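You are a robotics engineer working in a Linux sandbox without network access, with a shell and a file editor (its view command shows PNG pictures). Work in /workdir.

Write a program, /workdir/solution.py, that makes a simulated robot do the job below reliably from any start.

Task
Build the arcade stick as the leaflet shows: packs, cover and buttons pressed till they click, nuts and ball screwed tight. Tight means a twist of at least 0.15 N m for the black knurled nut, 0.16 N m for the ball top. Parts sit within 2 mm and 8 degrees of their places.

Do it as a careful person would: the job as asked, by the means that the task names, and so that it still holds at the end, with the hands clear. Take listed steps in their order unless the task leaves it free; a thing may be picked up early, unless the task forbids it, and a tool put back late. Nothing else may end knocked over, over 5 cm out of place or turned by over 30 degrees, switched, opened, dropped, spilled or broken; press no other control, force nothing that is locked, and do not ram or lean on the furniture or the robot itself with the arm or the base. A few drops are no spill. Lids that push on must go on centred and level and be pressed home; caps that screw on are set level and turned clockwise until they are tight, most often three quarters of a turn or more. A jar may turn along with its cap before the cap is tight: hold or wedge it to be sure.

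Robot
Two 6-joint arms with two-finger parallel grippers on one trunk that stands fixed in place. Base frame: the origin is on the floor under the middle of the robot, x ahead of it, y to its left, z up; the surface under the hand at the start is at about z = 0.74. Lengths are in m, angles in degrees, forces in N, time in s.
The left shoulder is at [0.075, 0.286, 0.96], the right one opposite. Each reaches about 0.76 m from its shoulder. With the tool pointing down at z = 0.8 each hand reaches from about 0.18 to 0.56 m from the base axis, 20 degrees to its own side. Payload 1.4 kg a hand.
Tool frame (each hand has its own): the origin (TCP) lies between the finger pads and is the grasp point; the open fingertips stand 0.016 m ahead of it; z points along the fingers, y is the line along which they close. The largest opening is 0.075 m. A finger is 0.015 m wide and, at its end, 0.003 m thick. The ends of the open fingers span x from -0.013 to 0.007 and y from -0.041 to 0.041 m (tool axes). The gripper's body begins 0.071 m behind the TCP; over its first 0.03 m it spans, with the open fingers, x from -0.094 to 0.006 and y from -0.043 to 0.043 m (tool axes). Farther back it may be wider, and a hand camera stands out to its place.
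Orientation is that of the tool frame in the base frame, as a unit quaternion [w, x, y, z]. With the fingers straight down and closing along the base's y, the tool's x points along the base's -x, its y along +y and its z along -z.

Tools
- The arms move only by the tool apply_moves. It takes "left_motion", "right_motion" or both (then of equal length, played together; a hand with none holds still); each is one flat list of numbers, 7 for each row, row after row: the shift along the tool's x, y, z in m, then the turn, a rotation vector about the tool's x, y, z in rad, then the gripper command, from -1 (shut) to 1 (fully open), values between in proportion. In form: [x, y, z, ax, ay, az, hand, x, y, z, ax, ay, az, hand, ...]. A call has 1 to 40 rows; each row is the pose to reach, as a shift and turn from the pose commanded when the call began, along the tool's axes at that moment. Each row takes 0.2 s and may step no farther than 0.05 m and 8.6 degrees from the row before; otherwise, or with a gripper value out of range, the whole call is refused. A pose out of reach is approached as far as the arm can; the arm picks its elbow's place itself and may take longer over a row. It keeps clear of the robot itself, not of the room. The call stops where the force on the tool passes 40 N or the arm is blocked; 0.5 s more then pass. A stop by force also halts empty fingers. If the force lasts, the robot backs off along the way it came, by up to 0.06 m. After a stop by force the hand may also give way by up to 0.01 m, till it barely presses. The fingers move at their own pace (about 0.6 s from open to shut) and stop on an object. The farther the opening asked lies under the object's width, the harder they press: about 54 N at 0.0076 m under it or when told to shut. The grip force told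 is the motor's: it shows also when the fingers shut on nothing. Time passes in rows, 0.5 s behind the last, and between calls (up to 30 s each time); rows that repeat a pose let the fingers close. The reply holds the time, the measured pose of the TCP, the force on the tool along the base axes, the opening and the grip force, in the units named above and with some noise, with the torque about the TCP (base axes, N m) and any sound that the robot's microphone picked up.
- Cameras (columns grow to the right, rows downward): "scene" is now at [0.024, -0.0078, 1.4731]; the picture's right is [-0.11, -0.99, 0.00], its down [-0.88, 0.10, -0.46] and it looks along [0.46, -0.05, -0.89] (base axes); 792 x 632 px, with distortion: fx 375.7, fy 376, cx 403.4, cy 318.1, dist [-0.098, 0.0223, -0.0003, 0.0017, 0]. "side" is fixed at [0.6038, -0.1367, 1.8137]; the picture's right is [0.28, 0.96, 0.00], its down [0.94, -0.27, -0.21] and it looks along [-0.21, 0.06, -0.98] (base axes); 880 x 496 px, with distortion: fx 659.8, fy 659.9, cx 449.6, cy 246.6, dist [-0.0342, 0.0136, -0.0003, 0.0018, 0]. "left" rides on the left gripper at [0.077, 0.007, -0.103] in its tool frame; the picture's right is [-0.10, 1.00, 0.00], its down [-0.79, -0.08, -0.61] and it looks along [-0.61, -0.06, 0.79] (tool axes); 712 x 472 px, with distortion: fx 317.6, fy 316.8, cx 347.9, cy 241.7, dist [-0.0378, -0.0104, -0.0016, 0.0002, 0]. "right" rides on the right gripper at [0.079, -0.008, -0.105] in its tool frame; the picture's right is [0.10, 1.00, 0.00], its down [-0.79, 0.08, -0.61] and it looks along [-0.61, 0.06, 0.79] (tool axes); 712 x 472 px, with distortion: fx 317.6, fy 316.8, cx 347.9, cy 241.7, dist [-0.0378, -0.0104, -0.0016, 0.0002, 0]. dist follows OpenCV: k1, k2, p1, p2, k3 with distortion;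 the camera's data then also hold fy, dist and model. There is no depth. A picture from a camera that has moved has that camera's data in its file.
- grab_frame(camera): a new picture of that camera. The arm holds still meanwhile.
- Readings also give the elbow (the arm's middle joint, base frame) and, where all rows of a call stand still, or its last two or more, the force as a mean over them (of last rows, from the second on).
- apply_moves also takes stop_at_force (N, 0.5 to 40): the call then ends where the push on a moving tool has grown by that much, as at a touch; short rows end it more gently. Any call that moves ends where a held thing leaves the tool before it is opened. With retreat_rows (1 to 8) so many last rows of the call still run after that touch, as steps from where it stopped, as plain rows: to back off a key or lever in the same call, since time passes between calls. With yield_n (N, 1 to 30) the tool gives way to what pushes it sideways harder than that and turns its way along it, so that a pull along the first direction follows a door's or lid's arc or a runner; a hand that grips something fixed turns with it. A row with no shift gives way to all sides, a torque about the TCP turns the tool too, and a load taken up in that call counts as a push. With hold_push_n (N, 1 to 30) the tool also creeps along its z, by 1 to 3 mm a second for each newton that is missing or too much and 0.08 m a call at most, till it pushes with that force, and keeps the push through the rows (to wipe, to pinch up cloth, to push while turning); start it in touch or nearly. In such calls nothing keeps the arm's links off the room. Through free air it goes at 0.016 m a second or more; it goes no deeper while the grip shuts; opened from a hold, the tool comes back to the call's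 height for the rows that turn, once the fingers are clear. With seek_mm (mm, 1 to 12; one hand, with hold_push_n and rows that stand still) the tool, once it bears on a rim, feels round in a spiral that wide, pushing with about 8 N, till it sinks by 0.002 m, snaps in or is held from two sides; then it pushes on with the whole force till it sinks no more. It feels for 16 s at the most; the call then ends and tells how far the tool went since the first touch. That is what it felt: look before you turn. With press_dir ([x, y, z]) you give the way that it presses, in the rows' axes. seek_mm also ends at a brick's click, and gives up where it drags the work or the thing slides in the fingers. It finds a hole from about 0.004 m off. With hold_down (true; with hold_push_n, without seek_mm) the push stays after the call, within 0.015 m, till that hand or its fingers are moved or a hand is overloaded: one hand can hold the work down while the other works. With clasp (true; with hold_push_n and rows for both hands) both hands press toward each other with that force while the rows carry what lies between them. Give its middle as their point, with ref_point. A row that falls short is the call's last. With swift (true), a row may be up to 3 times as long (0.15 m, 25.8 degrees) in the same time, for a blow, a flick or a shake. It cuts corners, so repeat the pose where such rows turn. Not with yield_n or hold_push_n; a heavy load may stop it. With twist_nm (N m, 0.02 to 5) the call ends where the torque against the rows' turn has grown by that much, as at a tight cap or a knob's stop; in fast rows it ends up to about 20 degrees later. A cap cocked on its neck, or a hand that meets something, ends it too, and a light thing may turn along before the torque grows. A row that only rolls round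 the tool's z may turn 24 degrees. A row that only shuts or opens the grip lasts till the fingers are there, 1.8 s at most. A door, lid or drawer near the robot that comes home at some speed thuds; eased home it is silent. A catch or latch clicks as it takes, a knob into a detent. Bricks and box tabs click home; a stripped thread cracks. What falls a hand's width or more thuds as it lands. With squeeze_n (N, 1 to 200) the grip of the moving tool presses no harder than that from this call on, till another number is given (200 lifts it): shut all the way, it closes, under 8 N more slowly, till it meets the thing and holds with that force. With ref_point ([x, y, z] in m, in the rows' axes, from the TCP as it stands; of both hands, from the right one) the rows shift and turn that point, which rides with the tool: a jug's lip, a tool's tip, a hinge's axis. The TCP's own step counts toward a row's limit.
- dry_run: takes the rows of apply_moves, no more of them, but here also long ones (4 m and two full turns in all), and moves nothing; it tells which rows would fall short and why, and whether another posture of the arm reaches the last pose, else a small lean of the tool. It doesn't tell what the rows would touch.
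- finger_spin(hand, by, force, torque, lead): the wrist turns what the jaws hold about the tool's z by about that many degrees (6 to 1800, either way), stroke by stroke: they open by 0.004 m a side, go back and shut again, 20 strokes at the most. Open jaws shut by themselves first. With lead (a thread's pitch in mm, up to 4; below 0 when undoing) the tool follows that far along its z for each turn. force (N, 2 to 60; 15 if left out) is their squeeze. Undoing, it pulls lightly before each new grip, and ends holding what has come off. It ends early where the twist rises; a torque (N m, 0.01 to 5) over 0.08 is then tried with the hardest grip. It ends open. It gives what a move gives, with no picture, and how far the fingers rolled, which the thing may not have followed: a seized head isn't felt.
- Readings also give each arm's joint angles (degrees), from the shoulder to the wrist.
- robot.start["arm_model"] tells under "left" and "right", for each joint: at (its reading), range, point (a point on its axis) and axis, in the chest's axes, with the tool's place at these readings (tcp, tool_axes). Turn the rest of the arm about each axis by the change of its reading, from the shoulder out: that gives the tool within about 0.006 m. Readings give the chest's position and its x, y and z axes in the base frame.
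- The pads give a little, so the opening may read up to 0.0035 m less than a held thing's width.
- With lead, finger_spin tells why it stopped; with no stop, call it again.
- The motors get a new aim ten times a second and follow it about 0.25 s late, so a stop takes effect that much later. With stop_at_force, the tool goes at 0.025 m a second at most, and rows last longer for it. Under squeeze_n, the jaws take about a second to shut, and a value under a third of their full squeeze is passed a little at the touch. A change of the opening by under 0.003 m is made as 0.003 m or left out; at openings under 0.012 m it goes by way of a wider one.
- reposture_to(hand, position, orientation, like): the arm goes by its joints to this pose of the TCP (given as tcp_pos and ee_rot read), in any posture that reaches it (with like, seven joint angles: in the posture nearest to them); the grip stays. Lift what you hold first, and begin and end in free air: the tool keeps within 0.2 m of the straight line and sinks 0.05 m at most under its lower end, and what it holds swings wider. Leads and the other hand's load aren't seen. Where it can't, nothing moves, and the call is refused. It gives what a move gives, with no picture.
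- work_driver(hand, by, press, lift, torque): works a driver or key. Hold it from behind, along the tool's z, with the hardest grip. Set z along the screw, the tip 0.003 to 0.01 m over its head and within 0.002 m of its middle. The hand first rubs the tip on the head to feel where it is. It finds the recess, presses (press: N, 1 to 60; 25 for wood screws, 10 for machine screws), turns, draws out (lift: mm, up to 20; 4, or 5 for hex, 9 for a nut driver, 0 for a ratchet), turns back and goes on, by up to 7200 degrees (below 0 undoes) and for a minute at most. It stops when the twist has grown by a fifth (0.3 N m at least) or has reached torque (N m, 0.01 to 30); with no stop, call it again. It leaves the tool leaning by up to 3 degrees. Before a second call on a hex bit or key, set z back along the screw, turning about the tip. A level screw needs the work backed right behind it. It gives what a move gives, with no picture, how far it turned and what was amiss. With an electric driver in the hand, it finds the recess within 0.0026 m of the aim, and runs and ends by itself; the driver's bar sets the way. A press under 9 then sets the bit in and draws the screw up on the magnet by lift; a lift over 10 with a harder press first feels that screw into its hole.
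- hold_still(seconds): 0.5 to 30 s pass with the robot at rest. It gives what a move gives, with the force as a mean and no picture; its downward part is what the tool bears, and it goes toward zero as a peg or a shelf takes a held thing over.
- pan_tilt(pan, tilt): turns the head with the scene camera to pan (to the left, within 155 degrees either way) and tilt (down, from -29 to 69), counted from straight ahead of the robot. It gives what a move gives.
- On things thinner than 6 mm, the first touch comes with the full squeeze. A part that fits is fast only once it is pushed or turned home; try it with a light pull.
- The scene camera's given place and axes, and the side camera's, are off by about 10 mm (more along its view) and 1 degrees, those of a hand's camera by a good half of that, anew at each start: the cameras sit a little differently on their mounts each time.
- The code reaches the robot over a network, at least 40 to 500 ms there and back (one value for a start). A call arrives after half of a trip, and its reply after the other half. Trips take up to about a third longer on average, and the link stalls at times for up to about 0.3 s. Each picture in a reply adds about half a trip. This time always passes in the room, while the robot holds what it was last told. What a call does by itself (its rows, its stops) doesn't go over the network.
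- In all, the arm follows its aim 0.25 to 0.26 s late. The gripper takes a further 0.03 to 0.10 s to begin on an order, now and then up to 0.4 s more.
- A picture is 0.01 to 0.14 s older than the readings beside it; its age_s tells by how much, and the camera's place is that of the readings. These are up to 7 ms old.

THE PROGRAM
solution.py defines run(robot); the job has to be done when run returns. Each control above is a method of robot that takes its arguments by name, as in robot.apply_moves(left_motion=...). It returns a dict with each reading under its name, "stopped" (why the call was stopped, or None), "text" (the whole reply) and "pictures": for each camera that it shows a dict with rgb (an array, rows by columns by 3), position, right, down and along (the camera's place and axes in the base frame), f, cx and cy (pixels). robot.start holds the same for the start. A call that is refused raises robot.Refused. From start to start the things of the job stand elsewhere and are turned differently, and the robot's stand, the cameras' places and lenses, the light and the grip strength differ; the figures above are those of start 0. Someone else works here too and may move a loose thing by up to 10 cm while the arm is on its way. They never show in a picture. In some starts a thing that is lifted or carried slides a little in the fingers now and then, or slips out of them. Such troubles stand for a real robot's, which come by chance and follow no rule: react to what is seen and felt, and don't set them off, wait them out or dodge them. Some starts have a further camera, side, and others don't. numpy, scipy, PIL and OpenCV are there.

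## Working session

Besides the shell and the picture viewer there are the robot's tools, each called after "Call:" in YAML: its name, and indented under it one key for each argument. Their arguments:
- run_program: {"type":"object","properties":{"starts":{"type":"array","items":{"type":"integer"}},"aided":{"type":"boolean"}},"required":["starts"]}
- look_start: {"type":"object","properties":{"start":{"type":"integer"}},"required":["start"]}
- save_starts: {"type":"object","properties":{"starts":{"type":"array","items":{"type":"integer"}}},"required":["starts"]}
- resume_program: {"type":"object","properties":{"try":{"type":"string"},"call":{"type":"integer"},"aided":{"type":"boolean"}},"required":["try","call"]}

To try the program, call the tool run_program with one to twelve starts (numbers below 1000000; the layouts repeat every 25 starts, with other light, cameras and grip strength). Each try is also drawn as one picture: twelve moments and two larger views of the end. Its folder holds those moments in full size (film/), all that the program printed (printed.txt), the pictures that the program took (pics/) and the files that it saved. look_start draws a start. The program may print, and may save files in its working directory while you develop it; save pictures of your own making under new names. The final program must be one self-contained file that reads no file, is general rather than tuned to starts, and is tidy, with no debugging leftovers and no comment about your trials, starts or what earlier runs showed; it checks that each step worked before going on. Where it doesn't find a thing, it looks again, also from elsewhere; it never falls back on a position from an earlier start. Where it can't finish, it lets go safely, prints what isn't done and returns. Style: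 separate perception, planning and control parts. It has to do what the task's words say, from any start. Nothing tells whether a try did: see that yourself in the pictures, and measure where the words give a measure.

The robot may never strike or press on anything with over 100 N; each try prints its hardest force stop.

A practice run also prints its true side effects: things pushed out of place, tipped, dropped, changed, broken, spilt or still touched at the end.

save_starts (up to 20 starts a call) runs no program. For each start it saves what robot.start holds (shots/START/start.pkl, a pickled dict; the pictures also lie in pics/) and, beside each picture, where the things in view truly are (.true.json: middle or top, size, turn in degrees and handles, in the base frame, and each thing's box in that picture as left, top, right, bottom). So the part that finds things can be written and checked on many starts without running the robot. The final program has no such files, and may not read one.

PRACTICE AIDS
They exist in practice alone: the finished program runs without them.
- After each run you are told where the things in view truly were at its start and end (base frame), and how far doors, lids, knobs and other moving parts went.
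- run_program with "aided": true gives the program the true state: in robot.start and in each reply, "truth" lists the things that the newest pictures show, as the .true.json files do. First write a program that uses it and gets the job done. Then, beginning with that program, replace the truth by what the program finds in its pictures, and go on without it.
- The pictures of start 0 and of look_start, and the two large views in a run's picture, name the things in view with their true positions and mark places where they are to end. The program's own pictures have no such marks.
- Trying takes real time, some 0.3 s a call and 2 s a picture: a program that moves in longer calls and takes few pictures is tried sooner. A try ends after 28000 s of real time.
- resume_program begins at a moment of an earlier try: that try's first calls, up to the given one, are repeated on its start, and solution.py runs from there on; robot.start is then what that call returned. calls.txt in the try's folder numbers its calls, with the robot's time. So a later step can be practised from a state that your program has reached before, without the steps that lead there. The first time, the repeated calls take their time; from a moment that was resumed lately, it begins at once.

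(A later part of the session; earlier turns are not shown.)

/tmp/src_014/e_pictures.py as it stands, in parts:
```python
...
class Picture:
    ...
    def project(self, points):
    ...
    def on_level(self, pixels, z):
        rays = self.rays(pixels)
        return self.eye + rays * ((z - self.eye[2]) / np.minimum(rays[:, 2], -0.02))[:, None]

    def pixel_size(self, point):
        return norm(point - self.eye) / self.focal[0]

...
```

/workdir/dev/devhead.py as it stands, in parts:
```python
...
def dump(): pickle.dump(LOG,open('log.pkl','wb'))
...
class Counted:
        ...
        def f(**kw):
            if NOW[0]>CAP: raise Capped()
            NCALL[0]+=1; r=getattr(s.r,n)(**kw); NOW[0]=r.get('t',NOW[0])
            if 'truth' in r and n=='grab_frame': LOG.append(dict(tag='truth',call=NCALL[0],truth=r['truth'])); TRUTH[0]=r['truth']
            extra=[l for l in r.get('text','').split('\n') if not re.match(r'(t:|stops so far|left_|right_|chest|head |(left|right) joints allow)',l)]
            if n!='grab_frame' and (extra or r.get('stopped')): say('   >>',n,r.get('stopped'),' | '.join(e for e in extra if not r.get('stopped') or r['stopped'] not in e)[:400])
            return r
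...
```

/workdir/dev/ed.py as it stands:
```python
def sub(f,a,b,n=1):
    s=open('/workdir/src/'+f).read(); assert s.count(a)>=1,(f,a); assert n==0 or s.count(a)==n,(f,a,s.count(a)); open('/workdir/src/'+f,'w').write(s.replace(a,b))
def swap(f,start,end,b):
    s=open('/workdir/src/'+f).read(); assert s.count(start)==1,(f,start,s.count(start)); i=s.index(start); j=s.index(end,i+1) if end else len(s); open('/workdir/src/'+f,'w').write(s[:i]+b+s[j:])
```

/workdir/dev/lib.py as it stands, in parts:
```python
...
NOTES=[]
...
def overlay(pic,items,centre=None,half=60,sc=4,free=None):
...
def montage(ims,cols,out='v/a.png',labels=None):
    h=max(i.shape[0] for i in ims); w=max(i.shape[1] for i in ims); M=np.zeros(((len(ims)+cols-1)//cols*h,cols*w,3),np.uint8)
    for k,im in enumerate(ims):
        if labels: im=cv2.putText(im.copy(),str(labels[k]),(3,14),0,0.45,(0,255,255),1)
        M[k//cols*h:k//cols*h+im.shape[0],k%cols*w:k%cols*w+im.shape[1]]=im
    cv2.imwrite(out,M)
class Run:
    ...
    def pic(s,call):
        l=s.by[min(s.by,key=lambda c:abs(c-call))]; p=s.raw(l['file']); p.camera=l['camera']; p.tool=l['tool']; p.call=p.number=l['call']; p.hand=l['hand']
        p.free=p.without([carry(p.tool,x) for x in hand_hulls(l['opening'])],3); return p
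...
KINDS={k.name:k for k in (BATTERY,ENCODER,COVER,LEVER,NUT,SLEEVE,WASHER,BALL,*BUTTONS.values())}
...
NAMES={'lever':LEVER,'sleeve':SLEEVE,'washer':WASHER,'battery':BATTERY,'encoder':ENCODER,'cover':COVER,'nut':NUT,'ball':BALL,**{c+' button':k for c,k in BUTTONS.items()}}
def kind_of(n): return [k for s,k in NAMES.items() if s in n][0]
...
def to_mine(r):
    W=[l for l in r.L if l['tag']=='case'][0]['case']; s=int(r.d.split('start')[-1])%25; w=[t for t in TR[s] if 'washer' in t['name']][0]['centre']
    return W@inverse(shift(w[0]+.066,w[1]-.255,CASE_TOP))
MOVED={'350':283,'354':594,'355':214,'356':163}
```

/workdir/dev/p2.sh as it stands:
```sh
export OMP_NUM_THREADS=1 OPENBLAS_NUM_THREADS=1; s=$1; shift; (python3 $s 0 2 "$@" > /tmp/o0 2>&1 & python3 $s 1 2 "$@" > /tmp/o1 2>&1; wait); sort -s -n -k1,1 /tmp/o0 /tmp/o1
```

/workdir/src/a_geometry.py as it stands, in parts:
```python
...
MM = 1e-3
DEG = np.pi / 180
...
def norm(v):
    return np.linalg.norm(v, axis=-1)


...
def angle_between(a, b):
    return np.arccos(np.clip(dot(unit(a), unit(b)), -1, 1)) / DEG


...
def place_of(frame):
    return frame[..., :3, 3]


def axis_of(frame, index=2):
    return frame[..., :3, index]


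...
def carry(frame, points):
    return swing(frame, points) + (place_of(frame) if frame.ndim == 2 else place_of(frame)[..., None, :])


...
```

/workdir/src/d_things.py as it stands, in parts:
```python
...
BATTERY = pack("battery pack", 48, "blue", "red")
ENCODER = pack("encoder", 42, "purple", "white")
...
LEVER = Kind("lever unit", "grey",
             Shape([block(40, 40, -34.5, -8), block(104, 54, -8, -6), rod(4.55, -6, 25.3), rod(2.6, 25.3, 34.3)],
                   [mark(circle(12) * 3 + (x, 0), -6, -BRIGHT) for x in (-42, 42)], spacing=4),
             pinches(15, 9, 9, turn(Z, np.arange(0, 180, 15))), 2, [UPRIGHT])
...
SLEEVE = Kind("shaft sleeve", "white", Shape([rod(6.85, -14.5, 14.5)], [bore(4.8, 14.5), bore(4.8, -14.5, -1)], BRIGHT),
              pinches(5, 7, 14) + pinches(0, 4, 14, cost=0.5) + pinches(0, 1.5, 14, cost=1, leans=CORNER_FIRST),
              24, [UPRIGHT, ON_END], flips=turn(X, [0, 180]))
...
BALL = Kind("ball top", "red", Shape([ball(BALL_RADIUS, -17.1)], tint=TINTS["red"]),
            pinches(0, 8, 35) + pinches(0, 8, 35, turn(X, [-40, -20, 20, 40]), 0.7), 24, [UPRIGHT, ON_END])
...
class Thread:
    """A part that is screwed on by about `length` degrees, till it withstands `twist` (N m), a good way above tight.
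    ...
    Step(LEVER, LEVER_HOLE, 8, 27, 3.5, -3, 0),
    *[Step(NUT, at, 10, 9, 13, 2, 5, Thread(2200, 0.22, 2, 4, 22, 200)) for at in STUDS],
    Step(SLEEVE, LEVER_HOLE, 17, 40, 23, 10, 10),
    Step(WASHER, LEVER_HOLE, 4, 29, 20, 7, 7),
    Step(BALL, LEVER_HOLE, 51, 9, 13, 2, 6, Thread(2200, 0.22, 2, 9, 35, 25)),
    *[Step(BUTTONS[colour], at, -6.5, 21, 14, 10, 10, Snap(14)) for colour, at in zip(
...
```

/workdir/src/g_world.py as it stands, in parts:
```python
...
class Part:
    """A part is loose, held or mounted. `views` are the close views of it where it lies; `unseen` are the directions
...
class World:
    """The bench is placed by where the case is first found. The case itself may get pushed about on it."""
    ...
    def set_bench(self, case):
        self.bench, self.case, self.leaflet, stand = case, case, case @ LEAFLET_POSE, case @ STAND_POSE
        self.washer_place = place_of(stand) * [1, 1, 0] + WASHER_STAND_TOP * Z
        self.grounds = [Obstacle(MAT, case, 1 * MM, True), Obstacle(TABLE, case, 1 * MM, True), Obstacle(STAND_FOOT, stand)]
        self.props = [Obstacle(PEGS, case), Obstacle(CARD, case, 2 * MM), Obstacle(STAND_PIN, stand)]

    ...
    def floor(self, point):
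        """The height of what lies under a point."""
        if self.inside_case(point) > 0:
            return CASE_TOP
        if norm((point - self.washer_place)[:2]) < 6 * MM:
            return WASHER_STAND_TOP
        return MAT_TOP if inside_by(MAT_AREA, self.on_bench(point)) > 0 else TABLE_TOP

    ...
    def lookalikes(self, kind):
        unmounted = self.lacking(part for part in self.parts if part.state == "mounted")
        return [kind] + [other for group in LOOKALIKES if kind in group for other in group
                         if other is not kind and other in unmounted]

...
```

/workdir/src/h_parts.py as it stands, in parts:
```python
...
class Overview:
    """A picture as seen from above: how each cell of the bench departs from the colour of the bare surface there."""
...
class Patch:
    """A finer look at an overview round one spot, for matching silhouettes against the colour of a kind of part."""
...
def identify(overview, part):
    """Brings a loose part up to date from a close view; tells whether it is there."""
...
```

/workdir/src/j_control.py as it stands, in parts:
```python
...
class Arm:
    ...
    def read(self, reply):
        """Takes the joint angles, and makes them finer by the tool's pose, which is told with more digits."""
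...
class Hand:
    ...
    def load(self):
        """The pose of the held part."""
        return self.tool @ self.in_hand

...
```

```bash
cd /workdir; for d in runs/014_start*; do grep -m1 gripped $d/say.txt | cut -d' ' -f4-; done | tr '\n' ';'; echo; cat dev/t_fits.py dev/t_id.py dev/t_find.py; python3 - <<'EOF'
import pickle
L=pickle.load(open('/workdir/runs/014_start352/log.pkl','rb'))
t=[l for l in L if l['tag']=='truth'][5]
for x in t['truth']: print(x)
EOF
```

```text
0.0268 53.9 0.028;0.0466 50.6 0.048;0.0267 54.4 0.028;0.0467 52.3 0.048;0.0268 51.2 0.028;0.0269 59.0 0.028;0.027 52.7 0.028;0.0466 52.8 0.048;0.0271 56.8 0.028;0.0269 57.9 0.028;0.027 53.6 0.028;0.0271 51.3 0.028;
exec(open('/workdir/dev/lib.py').read())
# list identify results near true parts: score, error
for d in sorted(glob.glob('/workdir/runs/'+sys.argv[1]+'*')):
    r=Run(d); M=to_mine(r); out=[]
    for l in r.L:
        if l['call']>MOVED.get(d[-3:],1e9): break
        if l['tag']=='fit' and sys.argv[2] in l['kind']:
            k=KINDS[l['kind']]; T=[t for t in r.truths.get(l['number'],[]) if kind_of(t['name']) is k and norm(np.array(t['centre'])-place_of(l['before']))<.035]
            if T:
                e=norm(carry(M,np.array(T[0]['centre']))-place_of(l['frame']))/MM; te=abs(angle_between(axis_of(l['frame']),Z)-T[0]['tilt'])
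                if len(sys.argv)<4 or l['score']<float(sys.argv[3]) or e>4 or te>8 and k is not BALL: out.append('%d:%s%.2f/%d e%.0f t%.0f'%(l['number'],l['kind'][:2]+' ' if len(sys.argv)>3 else '',l['score'],l['views'],e,te))
    print(d[-3:],'  '.join(out[:14]))
exec(open('dev/lib.py').read())
OUT=[]
for d in DATA[int(sys.argv[1])::int(sys.argv[2])]:
    r=dataset(d); W=r.W; rng=np.random.default_rng(r.s); prev=None
    for l in r.L:
        if l['tag']!='target': continue
        k=KINDS[{'nut':'knurled nut','sleeve':'shaft sleeve'}.get(l['kind'],l['kind'])]; c=place_of(l['frame']); dd,kk,t=min(((norm(cc-c),kk,t) for kk,cc,t in r.truth if kk is k),key=lambda x:x[0]); real=dd<.005
        if not real or t['tilt']<4: continue
        p=r.pic(l['number']); NOTES.clear()
        if prev is None or norm(prev[0]-c)>1e-6: prev=(c,Part(k,pose(place=c+np.r_[rng.uniform(-.004,.004,2),0])))
        part=prev[1]; W.parts=[part]; ok=identify(Overview(W,p),part)
        OUT.append(dict(s=r.s,name=t['name'],centre=t['centre'],kind=part.kind.name,frame=inverse(W.case)@part.frame,ok=ok,views=len(part.views),tilt=angle_between(axis_of(part.frame),Z),ttilt=t['tilt'],err=(place_of(part.frame)-c)/MM,score=part.support,call=l['number']))
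        o=OUT[-1]
        if not ok or part.kind is not k or len(part.views)>1 and (norm(o['err'])>4 or min(abs(o['tilt']-t['tilt']),abs(180-o['tilt']-t['tilt']))>8): print(r.s,l['number'],k.name,part.kind.name,ok,o['views'],'%.0f/%d'%(o['tilt'],t['tilt']),o['err'],'%.2f'%o['score'])
pickle.dump(OUT,open('dev/id%s.pkl'%sys.argv[1],'wb'))
exec(open('dev/lib.py').read())
for d in DATA[int(sys.argv[1])::int(sys.argv[2])]:
    r=dataset(d); W=r.W; t0=time.time(); NOTES.clear(); wanted=[s.kind for s in LEAFLET_STEPS]; find_parts(W,r.scene,wanted,.15); out=[]
    for k,c,t in r.truth:
        ps=[p for p in W.parts if p.kind is k]; ds=[norm(place_of(p.frame)-c) for p in ps] or [1]; i=int(np.argmin(ds))
        if ds[i]>.01: out.append('MISS %s t%d d%.0f'%(k.name,t['tilt'],ds[i]/MM))
        elif k in(SLEEVE,COVER): out.append('%s %.2f'%(k.name[-6:],ps[i].support))
    sl=[n for n in NOTES if SLEEVE.name in n['best']][0]['best'][SLEEVE.name]
    print(d[-3:],r.s,'%.1fs'%(time.time()-t0),len(W.parts),out,np.array([s for s,_ in sl]),flush=True)
{'name': 'lever unit', 'centre': [0.541, 0.333, 0.782], 'size': [0.054, 0.104, 0.069], 'yaw': -60.0, 'tilt': 0, 'foot_top_z': [0.748, 0.817]}
{'name': 'shaft sleeve', 'centre': [0.435, 0.305, 0.762], 'size': [0.014, 0.014, 0.029], 'yaw': -90.0, 'tilt': 0, 'foot_top_z': [0.748, 0.777]}
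{'name': 'dust washer', 'centre': [0.435, 0.365, 0.758], 'size': [0.038, 0.038, 0.002], 'yaw': -90.0, 'tilt': 0, 'foot_top_z': [0.757, 0.759]}
{'name': 'battery pack', 'centre': [0.557, 0.488, 0.755], 'size': [0.048, 0.028, 0.018], 'yaw': -171.0, 'tilt': 21, 'foot_top_z': [0.74, 0.769]}
{'name': 'encoder module', 'centre': [0.497, 0.42, 0.757], 'size': [0.042, 0.028, 0.018], 'yaw': -90.0, 'tilt': 0, 'foot_top_z': [0.748, 0.766]}
{'name': 'bay cover', 'centre': [0.339, 0.256, 0.755], 'size': [0.121, 0.042, 0.014], 'yaw': -98.0, 'tilt': 0, 'foot_top_z': [0.748, 0.762]}
{'name': 'black knurled nut', 'centre': [0.316, -0.162, 0.748], 'size': [0.022, 0.022, 0.014], 'yaw': -172.0, 'tilt': 14, 'foot_top_z': [0.739, 0.758]}
{'name': 'black knurled nut', 'centre': [0.353, -0.001, 0.755], 'size': [0.022, 0.022, 0.014], 'yaw': 166.0, 'tilt': 0, 'foot_top_z': [0.748, 0.762]}
{'name': 'ball top', 'centre': [0.471, 0.565, 0.758], 'size': [0.035, 0.035, 0.033], 'yaw': 55.0, 'tilt': 33, 'foot_top_z': [0.73, 0.785]}
{'name': 'small white button', 'centre': [0.371, -0.116, 0.762], 'size': [0.027, 0.027, 0.029], 'yaw': -123.0, 'tilt': 0, 'foot_top_z': [0.748, 0.777]}
{'name': 'small orange button', 'centre': [0.578, -0.139, 0.762], 'size': [0.027, 0.027, 0.029], 'yaw': 142.0, 'tilt': 0, 'foot_top_z': [0.748, 0.777]}
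{'name': 'small white button', 'centre': [0.493, -0.14, 0.762], 'size': [0.027, 0.027, 0.029], 'yaw': -71.0, 'tilt': 0, 'foot_top_z': [0.748, 0.777]}
{'name': 'large red button', 'centre': [0.436, -0.274, 0.758], 'size': [0.033, 0.033, 0.029], 'yaw': 143.0, 'tilt': 21, 'foot_top_z': [0.736, 0.78]}
{'name': 'large yellow button', 'centre': [0.454, -0.209, 0.762], 'size': [0.033, 0.033, 0.029], 'yaw': -137.0, 'tilt': 0, 'foot_top_z': [0.748, 0.777]}
{'name': 'large green button', 'centre': [0.637, -0.193, 0.758], 'size': [0.033, 0.033, 0.029], 'yaw': 64.0, 'tilt': 23, 'foot_top_z': [0.736, 0.781]}
{'name': 'large blue button', 'centre': [0.364, -0.198, 0.762], 'size': [0.033, 0.033, 0.029], 'yaw': 143.0, 'tilt': 0, 'foot_top_z': [0.748, 0.777]}
```

```bash
cd /workdir; cat > /tmp/e.py <<'EOF'
exec(open('dev/ed.py').read())
sub('d_things.py','Thread(2200, 0.22, 2, 4, 22, 200)','Thread(2200, 0.26, 2, 4, 22, 200)')
sub('d_things.py','Thread(2200, 0.22, 2, 9, 35, 25)','Thread(2200, 0.25, 2, 9, 35, 25)')
EOF
python3 /tmp/e.py
cat > dev/t_replay.py <<'EOF'
# usage: p2.sh t_replay.py RUNS KINDS(regex) [all]
exec(open('/workdir/dev/lib.py').read()); import re
OUT=[]; t0=time.time()
for d in [d for x in sys.argv[3].split(',') for d in sorted(glob.glob('/workdir/runs/'+x+'*'))][int(sys.argv[1])::int(sys.argv[2])]:
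    r=Run(d); M=to_mine(r); W=World(); W.set_bench([l for l in r.L if l['tag']=='case'][0]['case']); chains=[]; last=None
    for l in r.L:
        if l['call']>MOVED.get(d[-3:],1e9): break
        if l['tag']!='fit' or not re.search(sys.argv[4],l['was']): continue
        if last is not None and last['number']==l['number'] and np.allclose(last['before'],l['before']): continue
        last=l; k=KINDS[l['was']]; p=r.pic(l['number'])
        part=next((q for f,q in chains[::-1] if l['views']>1 and norm(place_of(f)-place_of(l['before']))<1e-9),None) or Part(k,l['before'])
        W.parts=[part]; NOTES.clear(); ok=identify(Overview(W,p),part); chains.append((l['frame'],part)); n=[x for x in NOTES if x['tag']=='fit'][-1]
        T=[(norm(carry(M,np.array(t['centre']))-place_of(l['before'])),i,t) for i,t in enumerate(r.truths.get(l['number'],[])) if any(s in t['name'] for s in NAMES) and kind_of(t['name']) in W.lookalikes(k)]
        dd,_,t=min(T,default=(1,0,None)); o=dict(s=d[-3:],call=l['number'],was=k.name,kind=part.kind.name,ok=ok,score=n['score'],views=len(part.views),real=dd<.025,old=l['score'],frame=part.frame,listed=len(r.truths.get(l['number'],[])))
        if o['real']:
            tk=kind_of(t['name']); c=carry(M,np.array(t['centre'])); ti=angle_between(axis_of(part.frame),Z); ti=min(ti,180-ti) if tk is SLEEVE else ti; tt=min(t['tilt'],180-t['tilt']) if tk is SLEEVE else t['tilt']
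            ye=0 if tk.is_round or tt>30 else (np.arctan2(part.frame[1,0],part.frame[0,0])/DEG-t['yaw']-{BATTERY:180,ENCODER:180,LEVER:90}.get(tk,0)+tk.period/2)%tk.period-tk.period/2
            o.update(true=tk.name,err=(place_of(part.frame)-c)/MM,tilt=ti,ttilt=tt,ye=ye); o['bad']=not ok or part.kind is not tk or norm(o['err'])>3.5 or abs(ye)>4 or tk is not BALL and abs(ti-tt)>8
            if o['bad'] or len(sys.argv)>5: print(o['s'],o['call'],'BAD' if o['bad'] else '   ',k.name,'>',part.kind.name if part.kind is not k else '','TRUE '+tk.name if tk is not part.kind else '',ok,'v%d'%o['views'],'%.2f(%.2f)'%(o['score'],o['old']),o['err'],'tilt %.0f/%d yaw %.0f'%(ti,tt,ye),'slant %.0f'%angle_between(p.eye-c,Z))
        elif ok and o['listed']<16: print(o['s'],o['call'],'GHOST',k.name,'%.2f'%o['score'],place_of(part.frame)/MM,'%.0f'%(dd/MM))
        OUT.append(o)
pickle.dump(OUT,open('/tmp/replay%s.pkl'%sys.argv[1],'wb'))
R=[o for o in OUT if o['real']]; A=[o['score'] for o in OUT if not o['real'] and o['listed']<16]
print(999,len(R),'real',sum(o['bad'] for o in R),'bad; median err %.2f'%np.median([norm(o['err']) for o in R]),'absent scores',np.sort(A)[::-1][:12],'%.0fs'%(time.time()-t0))
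EOF
bash dev/p2.sh dev/t_replay.py 014 cover all
```

```text
350 100     bay cover >   True v1 1.58(1.58) [ 1.31 -0.1   0.06] tilt 1/0 yaw 1 slant 23
350 102 BAD bay cover >   False v0 0.32(0.63) [ 1.31 -0.1   0.06] tilt 1/0 yaw 1 slant 33
350 105     bay cover >   True v1 1.69(1.69) [1.71 0.37 0.13] tilt 1/0 yaw 0 slant 39
350 107     bay cover >   True v2 1.09(1.09) [ 0.9   1.96 -1.44] tilt 1/0 yaw 0 slant 49
350 109     bay cover >   True v3 1.05(1.05) [ 0.83  1.75 -1.07] tilt 1/0 yaw 0 slant 39
351 70 BAD bay cover >   True v1 0.97(0.97) [ 0.87 -1.36 -1.75] tilt 15/0 yaw 5 slant 22
351 72     bay cover >   True v2 1.08(1.08) [-0.2   0.    0.65] tilt 0/0 yaw 1 slant 32
351 74     bay cover >   True v3 1.15(1.15) [0.02 0.09 0.47] tilt 0/0 yaw 1 slant 21
352 86 BAD bay cover >   False v0 0.69(0.69) [7.87 0.58 0.  ] tilt 0/0 yaw 8 slant 22
352 88 BAD bay cover >   False v0 0.60(0.60) [7.87 0.58 0.  ] tilt 0/0 yaw 8 slant 34
352 128 BAD bay cover >   False v0 0.69(0.69) [ -2.27 -18.83   0.  ] tilt 0/0 yaw 8 slant 19
352 130 BAD bay cover >   False v0 0.83(0.83) [ -2.27 -18.83   0.  ] tilt 0/0 yaw 8 slant 38
352 160 BAD bay cover >   False v0 0.65(0.65) [7.92 0.44 0.  ] tilt 0/0 yaw 8 slant 21
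352 162 BAD bay cover >   False v0 0.62(0.62) [7.92 0.44 0.  ] tilt 0/0 yaw 8 slant 34
352 188 BAD bay cover >   False v0 0.65(0.65) [ -2.27 -18.72   0.  ] tilt 0/0 yaw 8 slant 19
352 190 BAD bay cover >   False v0 0.80(0.80) [ -2.27 -18.72   0.  ] tilt 0/0 yaw 8 slant 38
352 215 BAD bay cover >   False v0 0.65(0.65) [7.75 0.56 0.  ] tilt 0/0 yaw 8 slant 21
352 217 BAD bay cover >   False v0 0.59(0.59) [7.75 0.56 0.  ] tilt 0/0 yaw 8 slant 34
352 243 BAD bay cover >   False v0 0.58(0.58) [ -2.32 -18.88   0.  ] tilt 0/0 yaw 8 slant 19
352 245 BAD bay cover >   False v0 0.79(0.79) [ -2.32 -18.88   0.  ] tilt 0/0 yaw 8 slant 38
352 275 BAD bay cover >   False v0 0.61(0.61) [7.88 0.59 0.  ] tilt 0/0 yaw 8 slant 21
352 277 BAD bay cover >   False v0 0.59(0.59) [7.88 0.59 0.  ] tilt 0/0 yaw 8 slant 35
352 307 BAD bay cover >   False v0 0.66(0.66) [ -2.3  -18.87   0.  ] tilt 0/0 yaw 8 slant 20
352 309 BAD bay cover >   False v0 0.64(0.64) [ -2.3  -18.87   0.  ] tilt 0/0 yaw 8 slant 38
352 321 BAD bay cover >   True v2 1.41(1.41) [ 1.1   6.66 -0.4 ] tilt 1/0 yaw 1 slant 42
352 323 BAD bay cover >   True v3 0.95(0.95) [0.76 6.74 0.06] tilt 1/0 yaw 0 slant 13
352 325 BAD bay cover >   False v0 0.36(0.65) [0.76 6.74 0.06] tilt 1/0 yaw 0 slant 18
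352 507 BAD bay cover >   False v0 0.19(0.19) [0.76 6.74 0.06] tilt 1/0 yaw 0 slant 48
353 77 BAD bay cover >   False v0 0.74(0.74) [-0.04 -0.44  0.  ] tilt 0/0 yaw -7 slant 23
353 79 BAD bay cover >   False v0 0.46(0.46) [-0.04 -0.44  0.  ] tilt 0/0 yaw -7 slant 33
353 134 BAD bay cover >   False v0 0.56(0.48) [ 5.99  4.81 -6.72] tilt 8/0 yaw 5 slant 35
353 146 BAD bay cover >   False v0 0.25(0.84) [  0.67 -60.71   0.  ] tilt 0/0 yaw -67 slant 28
353 148 BAD bay cover >   False v0 0.28(0.20) [  0.67 -60.71   0.  ] tilt 0/0 yaw -67 slant 3
353 152     bay cover >   True v1 0.99(0.99) [ 0.13 -0.22 -0.  ] tilt 0/0 yaw 3 slant 27
353 154     bay cover >   True v2 1.01(1.01) [ 0.78 -0.61 -0.31] tilt 1/0 yaw 0 slant 33
353 156 BAD bay cover >   False v0 0.43(0.49) [ 0.78 -0.61 -0.31] tilt 1/0 yaw 0 slant 4
353 160 BAD bay cover >   False v0 0.84(0.84) [ 0.78 -0.61 -0.31] tilt 1/0 yaw 0 slant 24
353 162 BAD bay cover >   False v0 0.61(0.61) [ 0.78 -0.61 -0.31] tilt 1/0 yaw 0 slant 33
353 227     bay cover >   True v1 1.63(1.63) [0.12 0.23 0.08] tilt 1/0 yaw 0 slant 23
353 229     bay cover >   True v2 1.00(1.00) [ 0.28  0.21 -0.23] tilt 1/0 yaw -0 slant 34
353 231 BAD bay cover >   False v0 0.61(0.41) [ 0.28  0.21 -0.23] tilt 1/0 yaw -0 slant 6
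354 87     bay cover >   True v1 1.59(1.59) [ 0.18  0.08 -0.07] tilt 1/0 yaw -1 slant 24
354 89 BAD bay cover >   False v0 0.33(0.62) [ 0.18  0.08 -0.07] tilt 1/0 yaw -1 slant 33
354 92 BAD bay cover >   True v1 1.73(1.73) [-0.6   2.34 -3.44] tilt 5/0 yaw -1 slant 46
354 94     bay cover >   True v2 1.87(1.87) [ 0.    0.37 -1.7 ] tilt 0/0 yaw -1 slant 50
354 97 BAD bay cover >   False v0 0.32(0.58) [ 0.    0.37 -1.7 ] tilt 0/0 yaw -1 slant 2
354 101     bay cover >   True v1 1.53(1.53) [ 0.45 -0.67 -0.87] tilt 2/0 yaw -1 slant 24
354 103 BAD bay cover >   False v0 0.45(0.57) [ 0.45 -0.67 -0.87] tilt 2/0 yaw -1 slant 33
354 106 BAD bay cover >   True v1 1.70(1.70) [-0.9   2.27 -3.65] tilt 6/0 yaw -1 slant 46
354 109     bay cover >   True v2 1.65(1.65) [ 0.37  0.01 -0.45] tilt 1/0 yaw -1 slant 40
354 111     bay cover >   True v3 0.97(0.97) [ 0.38  1.16 -0.39] tilt 1/0 yaw -1 slant 4
355 68     bay cover >   True v1 1.60(1.60) [ 0.17 -0.01  0.04] tilt 1/0 yaw 0 slant 23
355 70     bay cover >   True v2 1.32(1.32) [-0.09  0.2   0.49] tilt 1/0 yaw 0 slant 33
355 72     bay cover >   True v3 1.13(1.13) [0.05 0.08 0.32] tilt 1/0 yaw 0 slant 27
356 69     bay cover >   True v1 1.61(1.61) [ 1.12 -0.39  0.01] tilt 1/0 yaw 0 slant 25
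356 71     bay cover >   True v2 1.09(1.09) [ 0.96 -0.16  0.19] tilt 1/0 yaw -0 slant 32
356 73     bay cover >   True v3 0.89(0.89) [ 0.88 -0.12  0.32] tilt 1/0 yaw 0 slant 27
357 52     bay cover >   True v1 1.78(1.78) [ 0.26 -0.46 -0.24] tilt 1/0 yaw 0 slant 36
357 77     bay cover >   True v1 1.58(1.58) [ 0.55 -0.17 -0.24] tilt 1/0 yaw -0 slant 24
357 79     bay cover >   True v2 0.82(0.82) [ 0.47 -0.15 -0.02] tilt 1/0 yaw -0 slant 33
357 81     bay cover >   True v3 0.87(0.87) [ 0.37 -0.16  0.08] tilt 1/0 yaw -0 slant 3
358 106     bay cover >   True v1 1.37(1.37) [ 1.16 -0.03 -1.48] tilt 1/0 yaw 0 slant 22
358 108     bay cover >   True v2 1.00(1.00) [-0.03 -0.48  0.26] tilt 0/0 yaw -1 slant 34
358 110     bay cover >   True v3 0.72(0.72) [-0.09 -0.41  0.18] tilt 0/0 yaw -1 slant 3
358 154 BAD bay cover >   True v1 1.13(1.13) [-3.37 -5.93 -0.35] tilt 3/0 yaw -0 slant 25
358 156     bay cover >   True v2 1.34(1.34) [-0.02  0.19 -0.23] tilt 0/0 yaw -0 slant 35
358 158 BAD bay cover >   False v0 0.17(0.41) [-0.02  0.19 -0.23] tilt 0/0 yaw -0 slant 5
358 162 BAD bay cover >   True v1 1.05(1.05) [-4.79 -8.74 -0.43] tilt 3/0 yaw -0 slant 24
358 164     bay cover >   True v2 1.16(1.16) [-1.43 -3.02 -0.31] tilt 2/0 yaw -0 slant 35
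358 166 BAD bay cover >   False v0 0.16(0.56) [-1.43 -3.02 -0.31] tilt 2/0 yaw -0 slant 6
358 170 BAD bay cover >   True v1 1.07(1.07) [-5.06 -9.51 -0.12] tilt 3/0 yaw -0 slant 23
358 172     bay cover >   True v2 1.35(1.35) [ 0.44  0.22 -0.11] tilt 0/0 yaw -0 slant 36
358 174 BAD bay cover >   False v0 0.21(0.50) [ 0.44  0.22 -0.11] tilt 0/0 yaw -0 slant 5
358 521     bay cover >   True v1 1.65(1.65) [-0.32 -0.06 -0.05] tilt 1/0 yaw -0 slant 23
359 68     bay cover >   True v1 1.61(1.61) [ 0.98  0.39 -0.28] tilt 1/0 yaw 0 slant 25
359 70     bay cover >   True v2 0.92(0.92) [ 0.97  0.48 -0.25] tilt 1/0 yaw 0 slant 33
359 72     bay cover >   True v3 1.00(1.00) [ 1.22  0.41 -0.84] tilt 1/0 yaw -0 slant 28
360 80     bay cover >   True v1 0.91(0.91) [-1.88  2.58 -0.51] tilt 6/0 yaw 1 slant 24
360 82 BAD bay cover >   True v2 1.35(1.35) [ 1.69  5.94 -0.18] tilt 1/0 yaw 0 slant 31
360 84 BAD bay cover >   True v3 0.74(0.74) [ 1.68  5.97 -0.19] tilt 1/0 yaw 0 slant 5
361 54 BAD bay cover >   False v0 0.71(0.71) [1.01 1.35 0.  ] tilt 0/0 yaw -5 slant 41
361 70     bay cover >   True v1 1.62(1.62) [ 0.23  0.87 -0.01] tilt 1/0 yaw 0 slant 24
361 72     bay cover >   True v2 1.11(1.11) [ 0.25  0.96 -0.05] tilt 1/0 yaw 0 slant 33
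361 74     bay cover >   True v3 1.01(1.01) [ 0.53  0.32 -0.11] tilt 1/0 yaw -0 slant 28
999 54 real 34 bad; median err 3.78 absent scores [] 19s
999 30 real 11 bad; median err 0.66 absent scores [] 14s
```

```bash
cd /workdir; cat > dev/t_look.py <<'EOF'
# usage: t_look.py RUN KINDREGEX start:call ...   picture with the truth (magenta) and likeness map
exec(open('/workdir/dev/lib.py').read()); import re
ims=[];labs=[]
for a in sys.argv[3:]:
    s,c=a.split(':'); r=Run(sys.argv[1]+'_start'+s); M=to_mine(r); W=World(); W.set_bench([l for l in r.L if l['tag']=='case'][0]['case'])
    l=[l for l in r.L if l['tag']=='fit' and l['number']==int(c) and re.search(sys.argv[2],l['was'])][0]; p=r.pic(int(c)); k=KINDS[l['was']]
    half=int(max(1.3*k.shape.radius,.03)/p.pixel_size(place_of(l['before']))); ims.append(overlay(p,[(k.shape,l['frame'])],place_of(l['before']),half,170/half,p.free)); labs.append(a+' %.2f'%l['score'])
    spot=p.on_level(p.project(place_of(l['before'])),W.floor(place_of(l['before'])))[0]; P=Patch(Overview(W,p),k,p.free,spot,.02)
    im=np.dstack([P.like,P.like,np.maximum(P.like,.4*(1-P.usable))])[::-1,::-1]; ims.append(cv2.resize((im*255).astype(np.uint8),(340,340))); labs.append('')
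montage(ims,4,labels=labs)
EOF
python3 dev/t_look.py 014 cover 352:86 350:102 358:158 360:82 353:231 358:162 353:79 352:323
```

```text
(no output)
```

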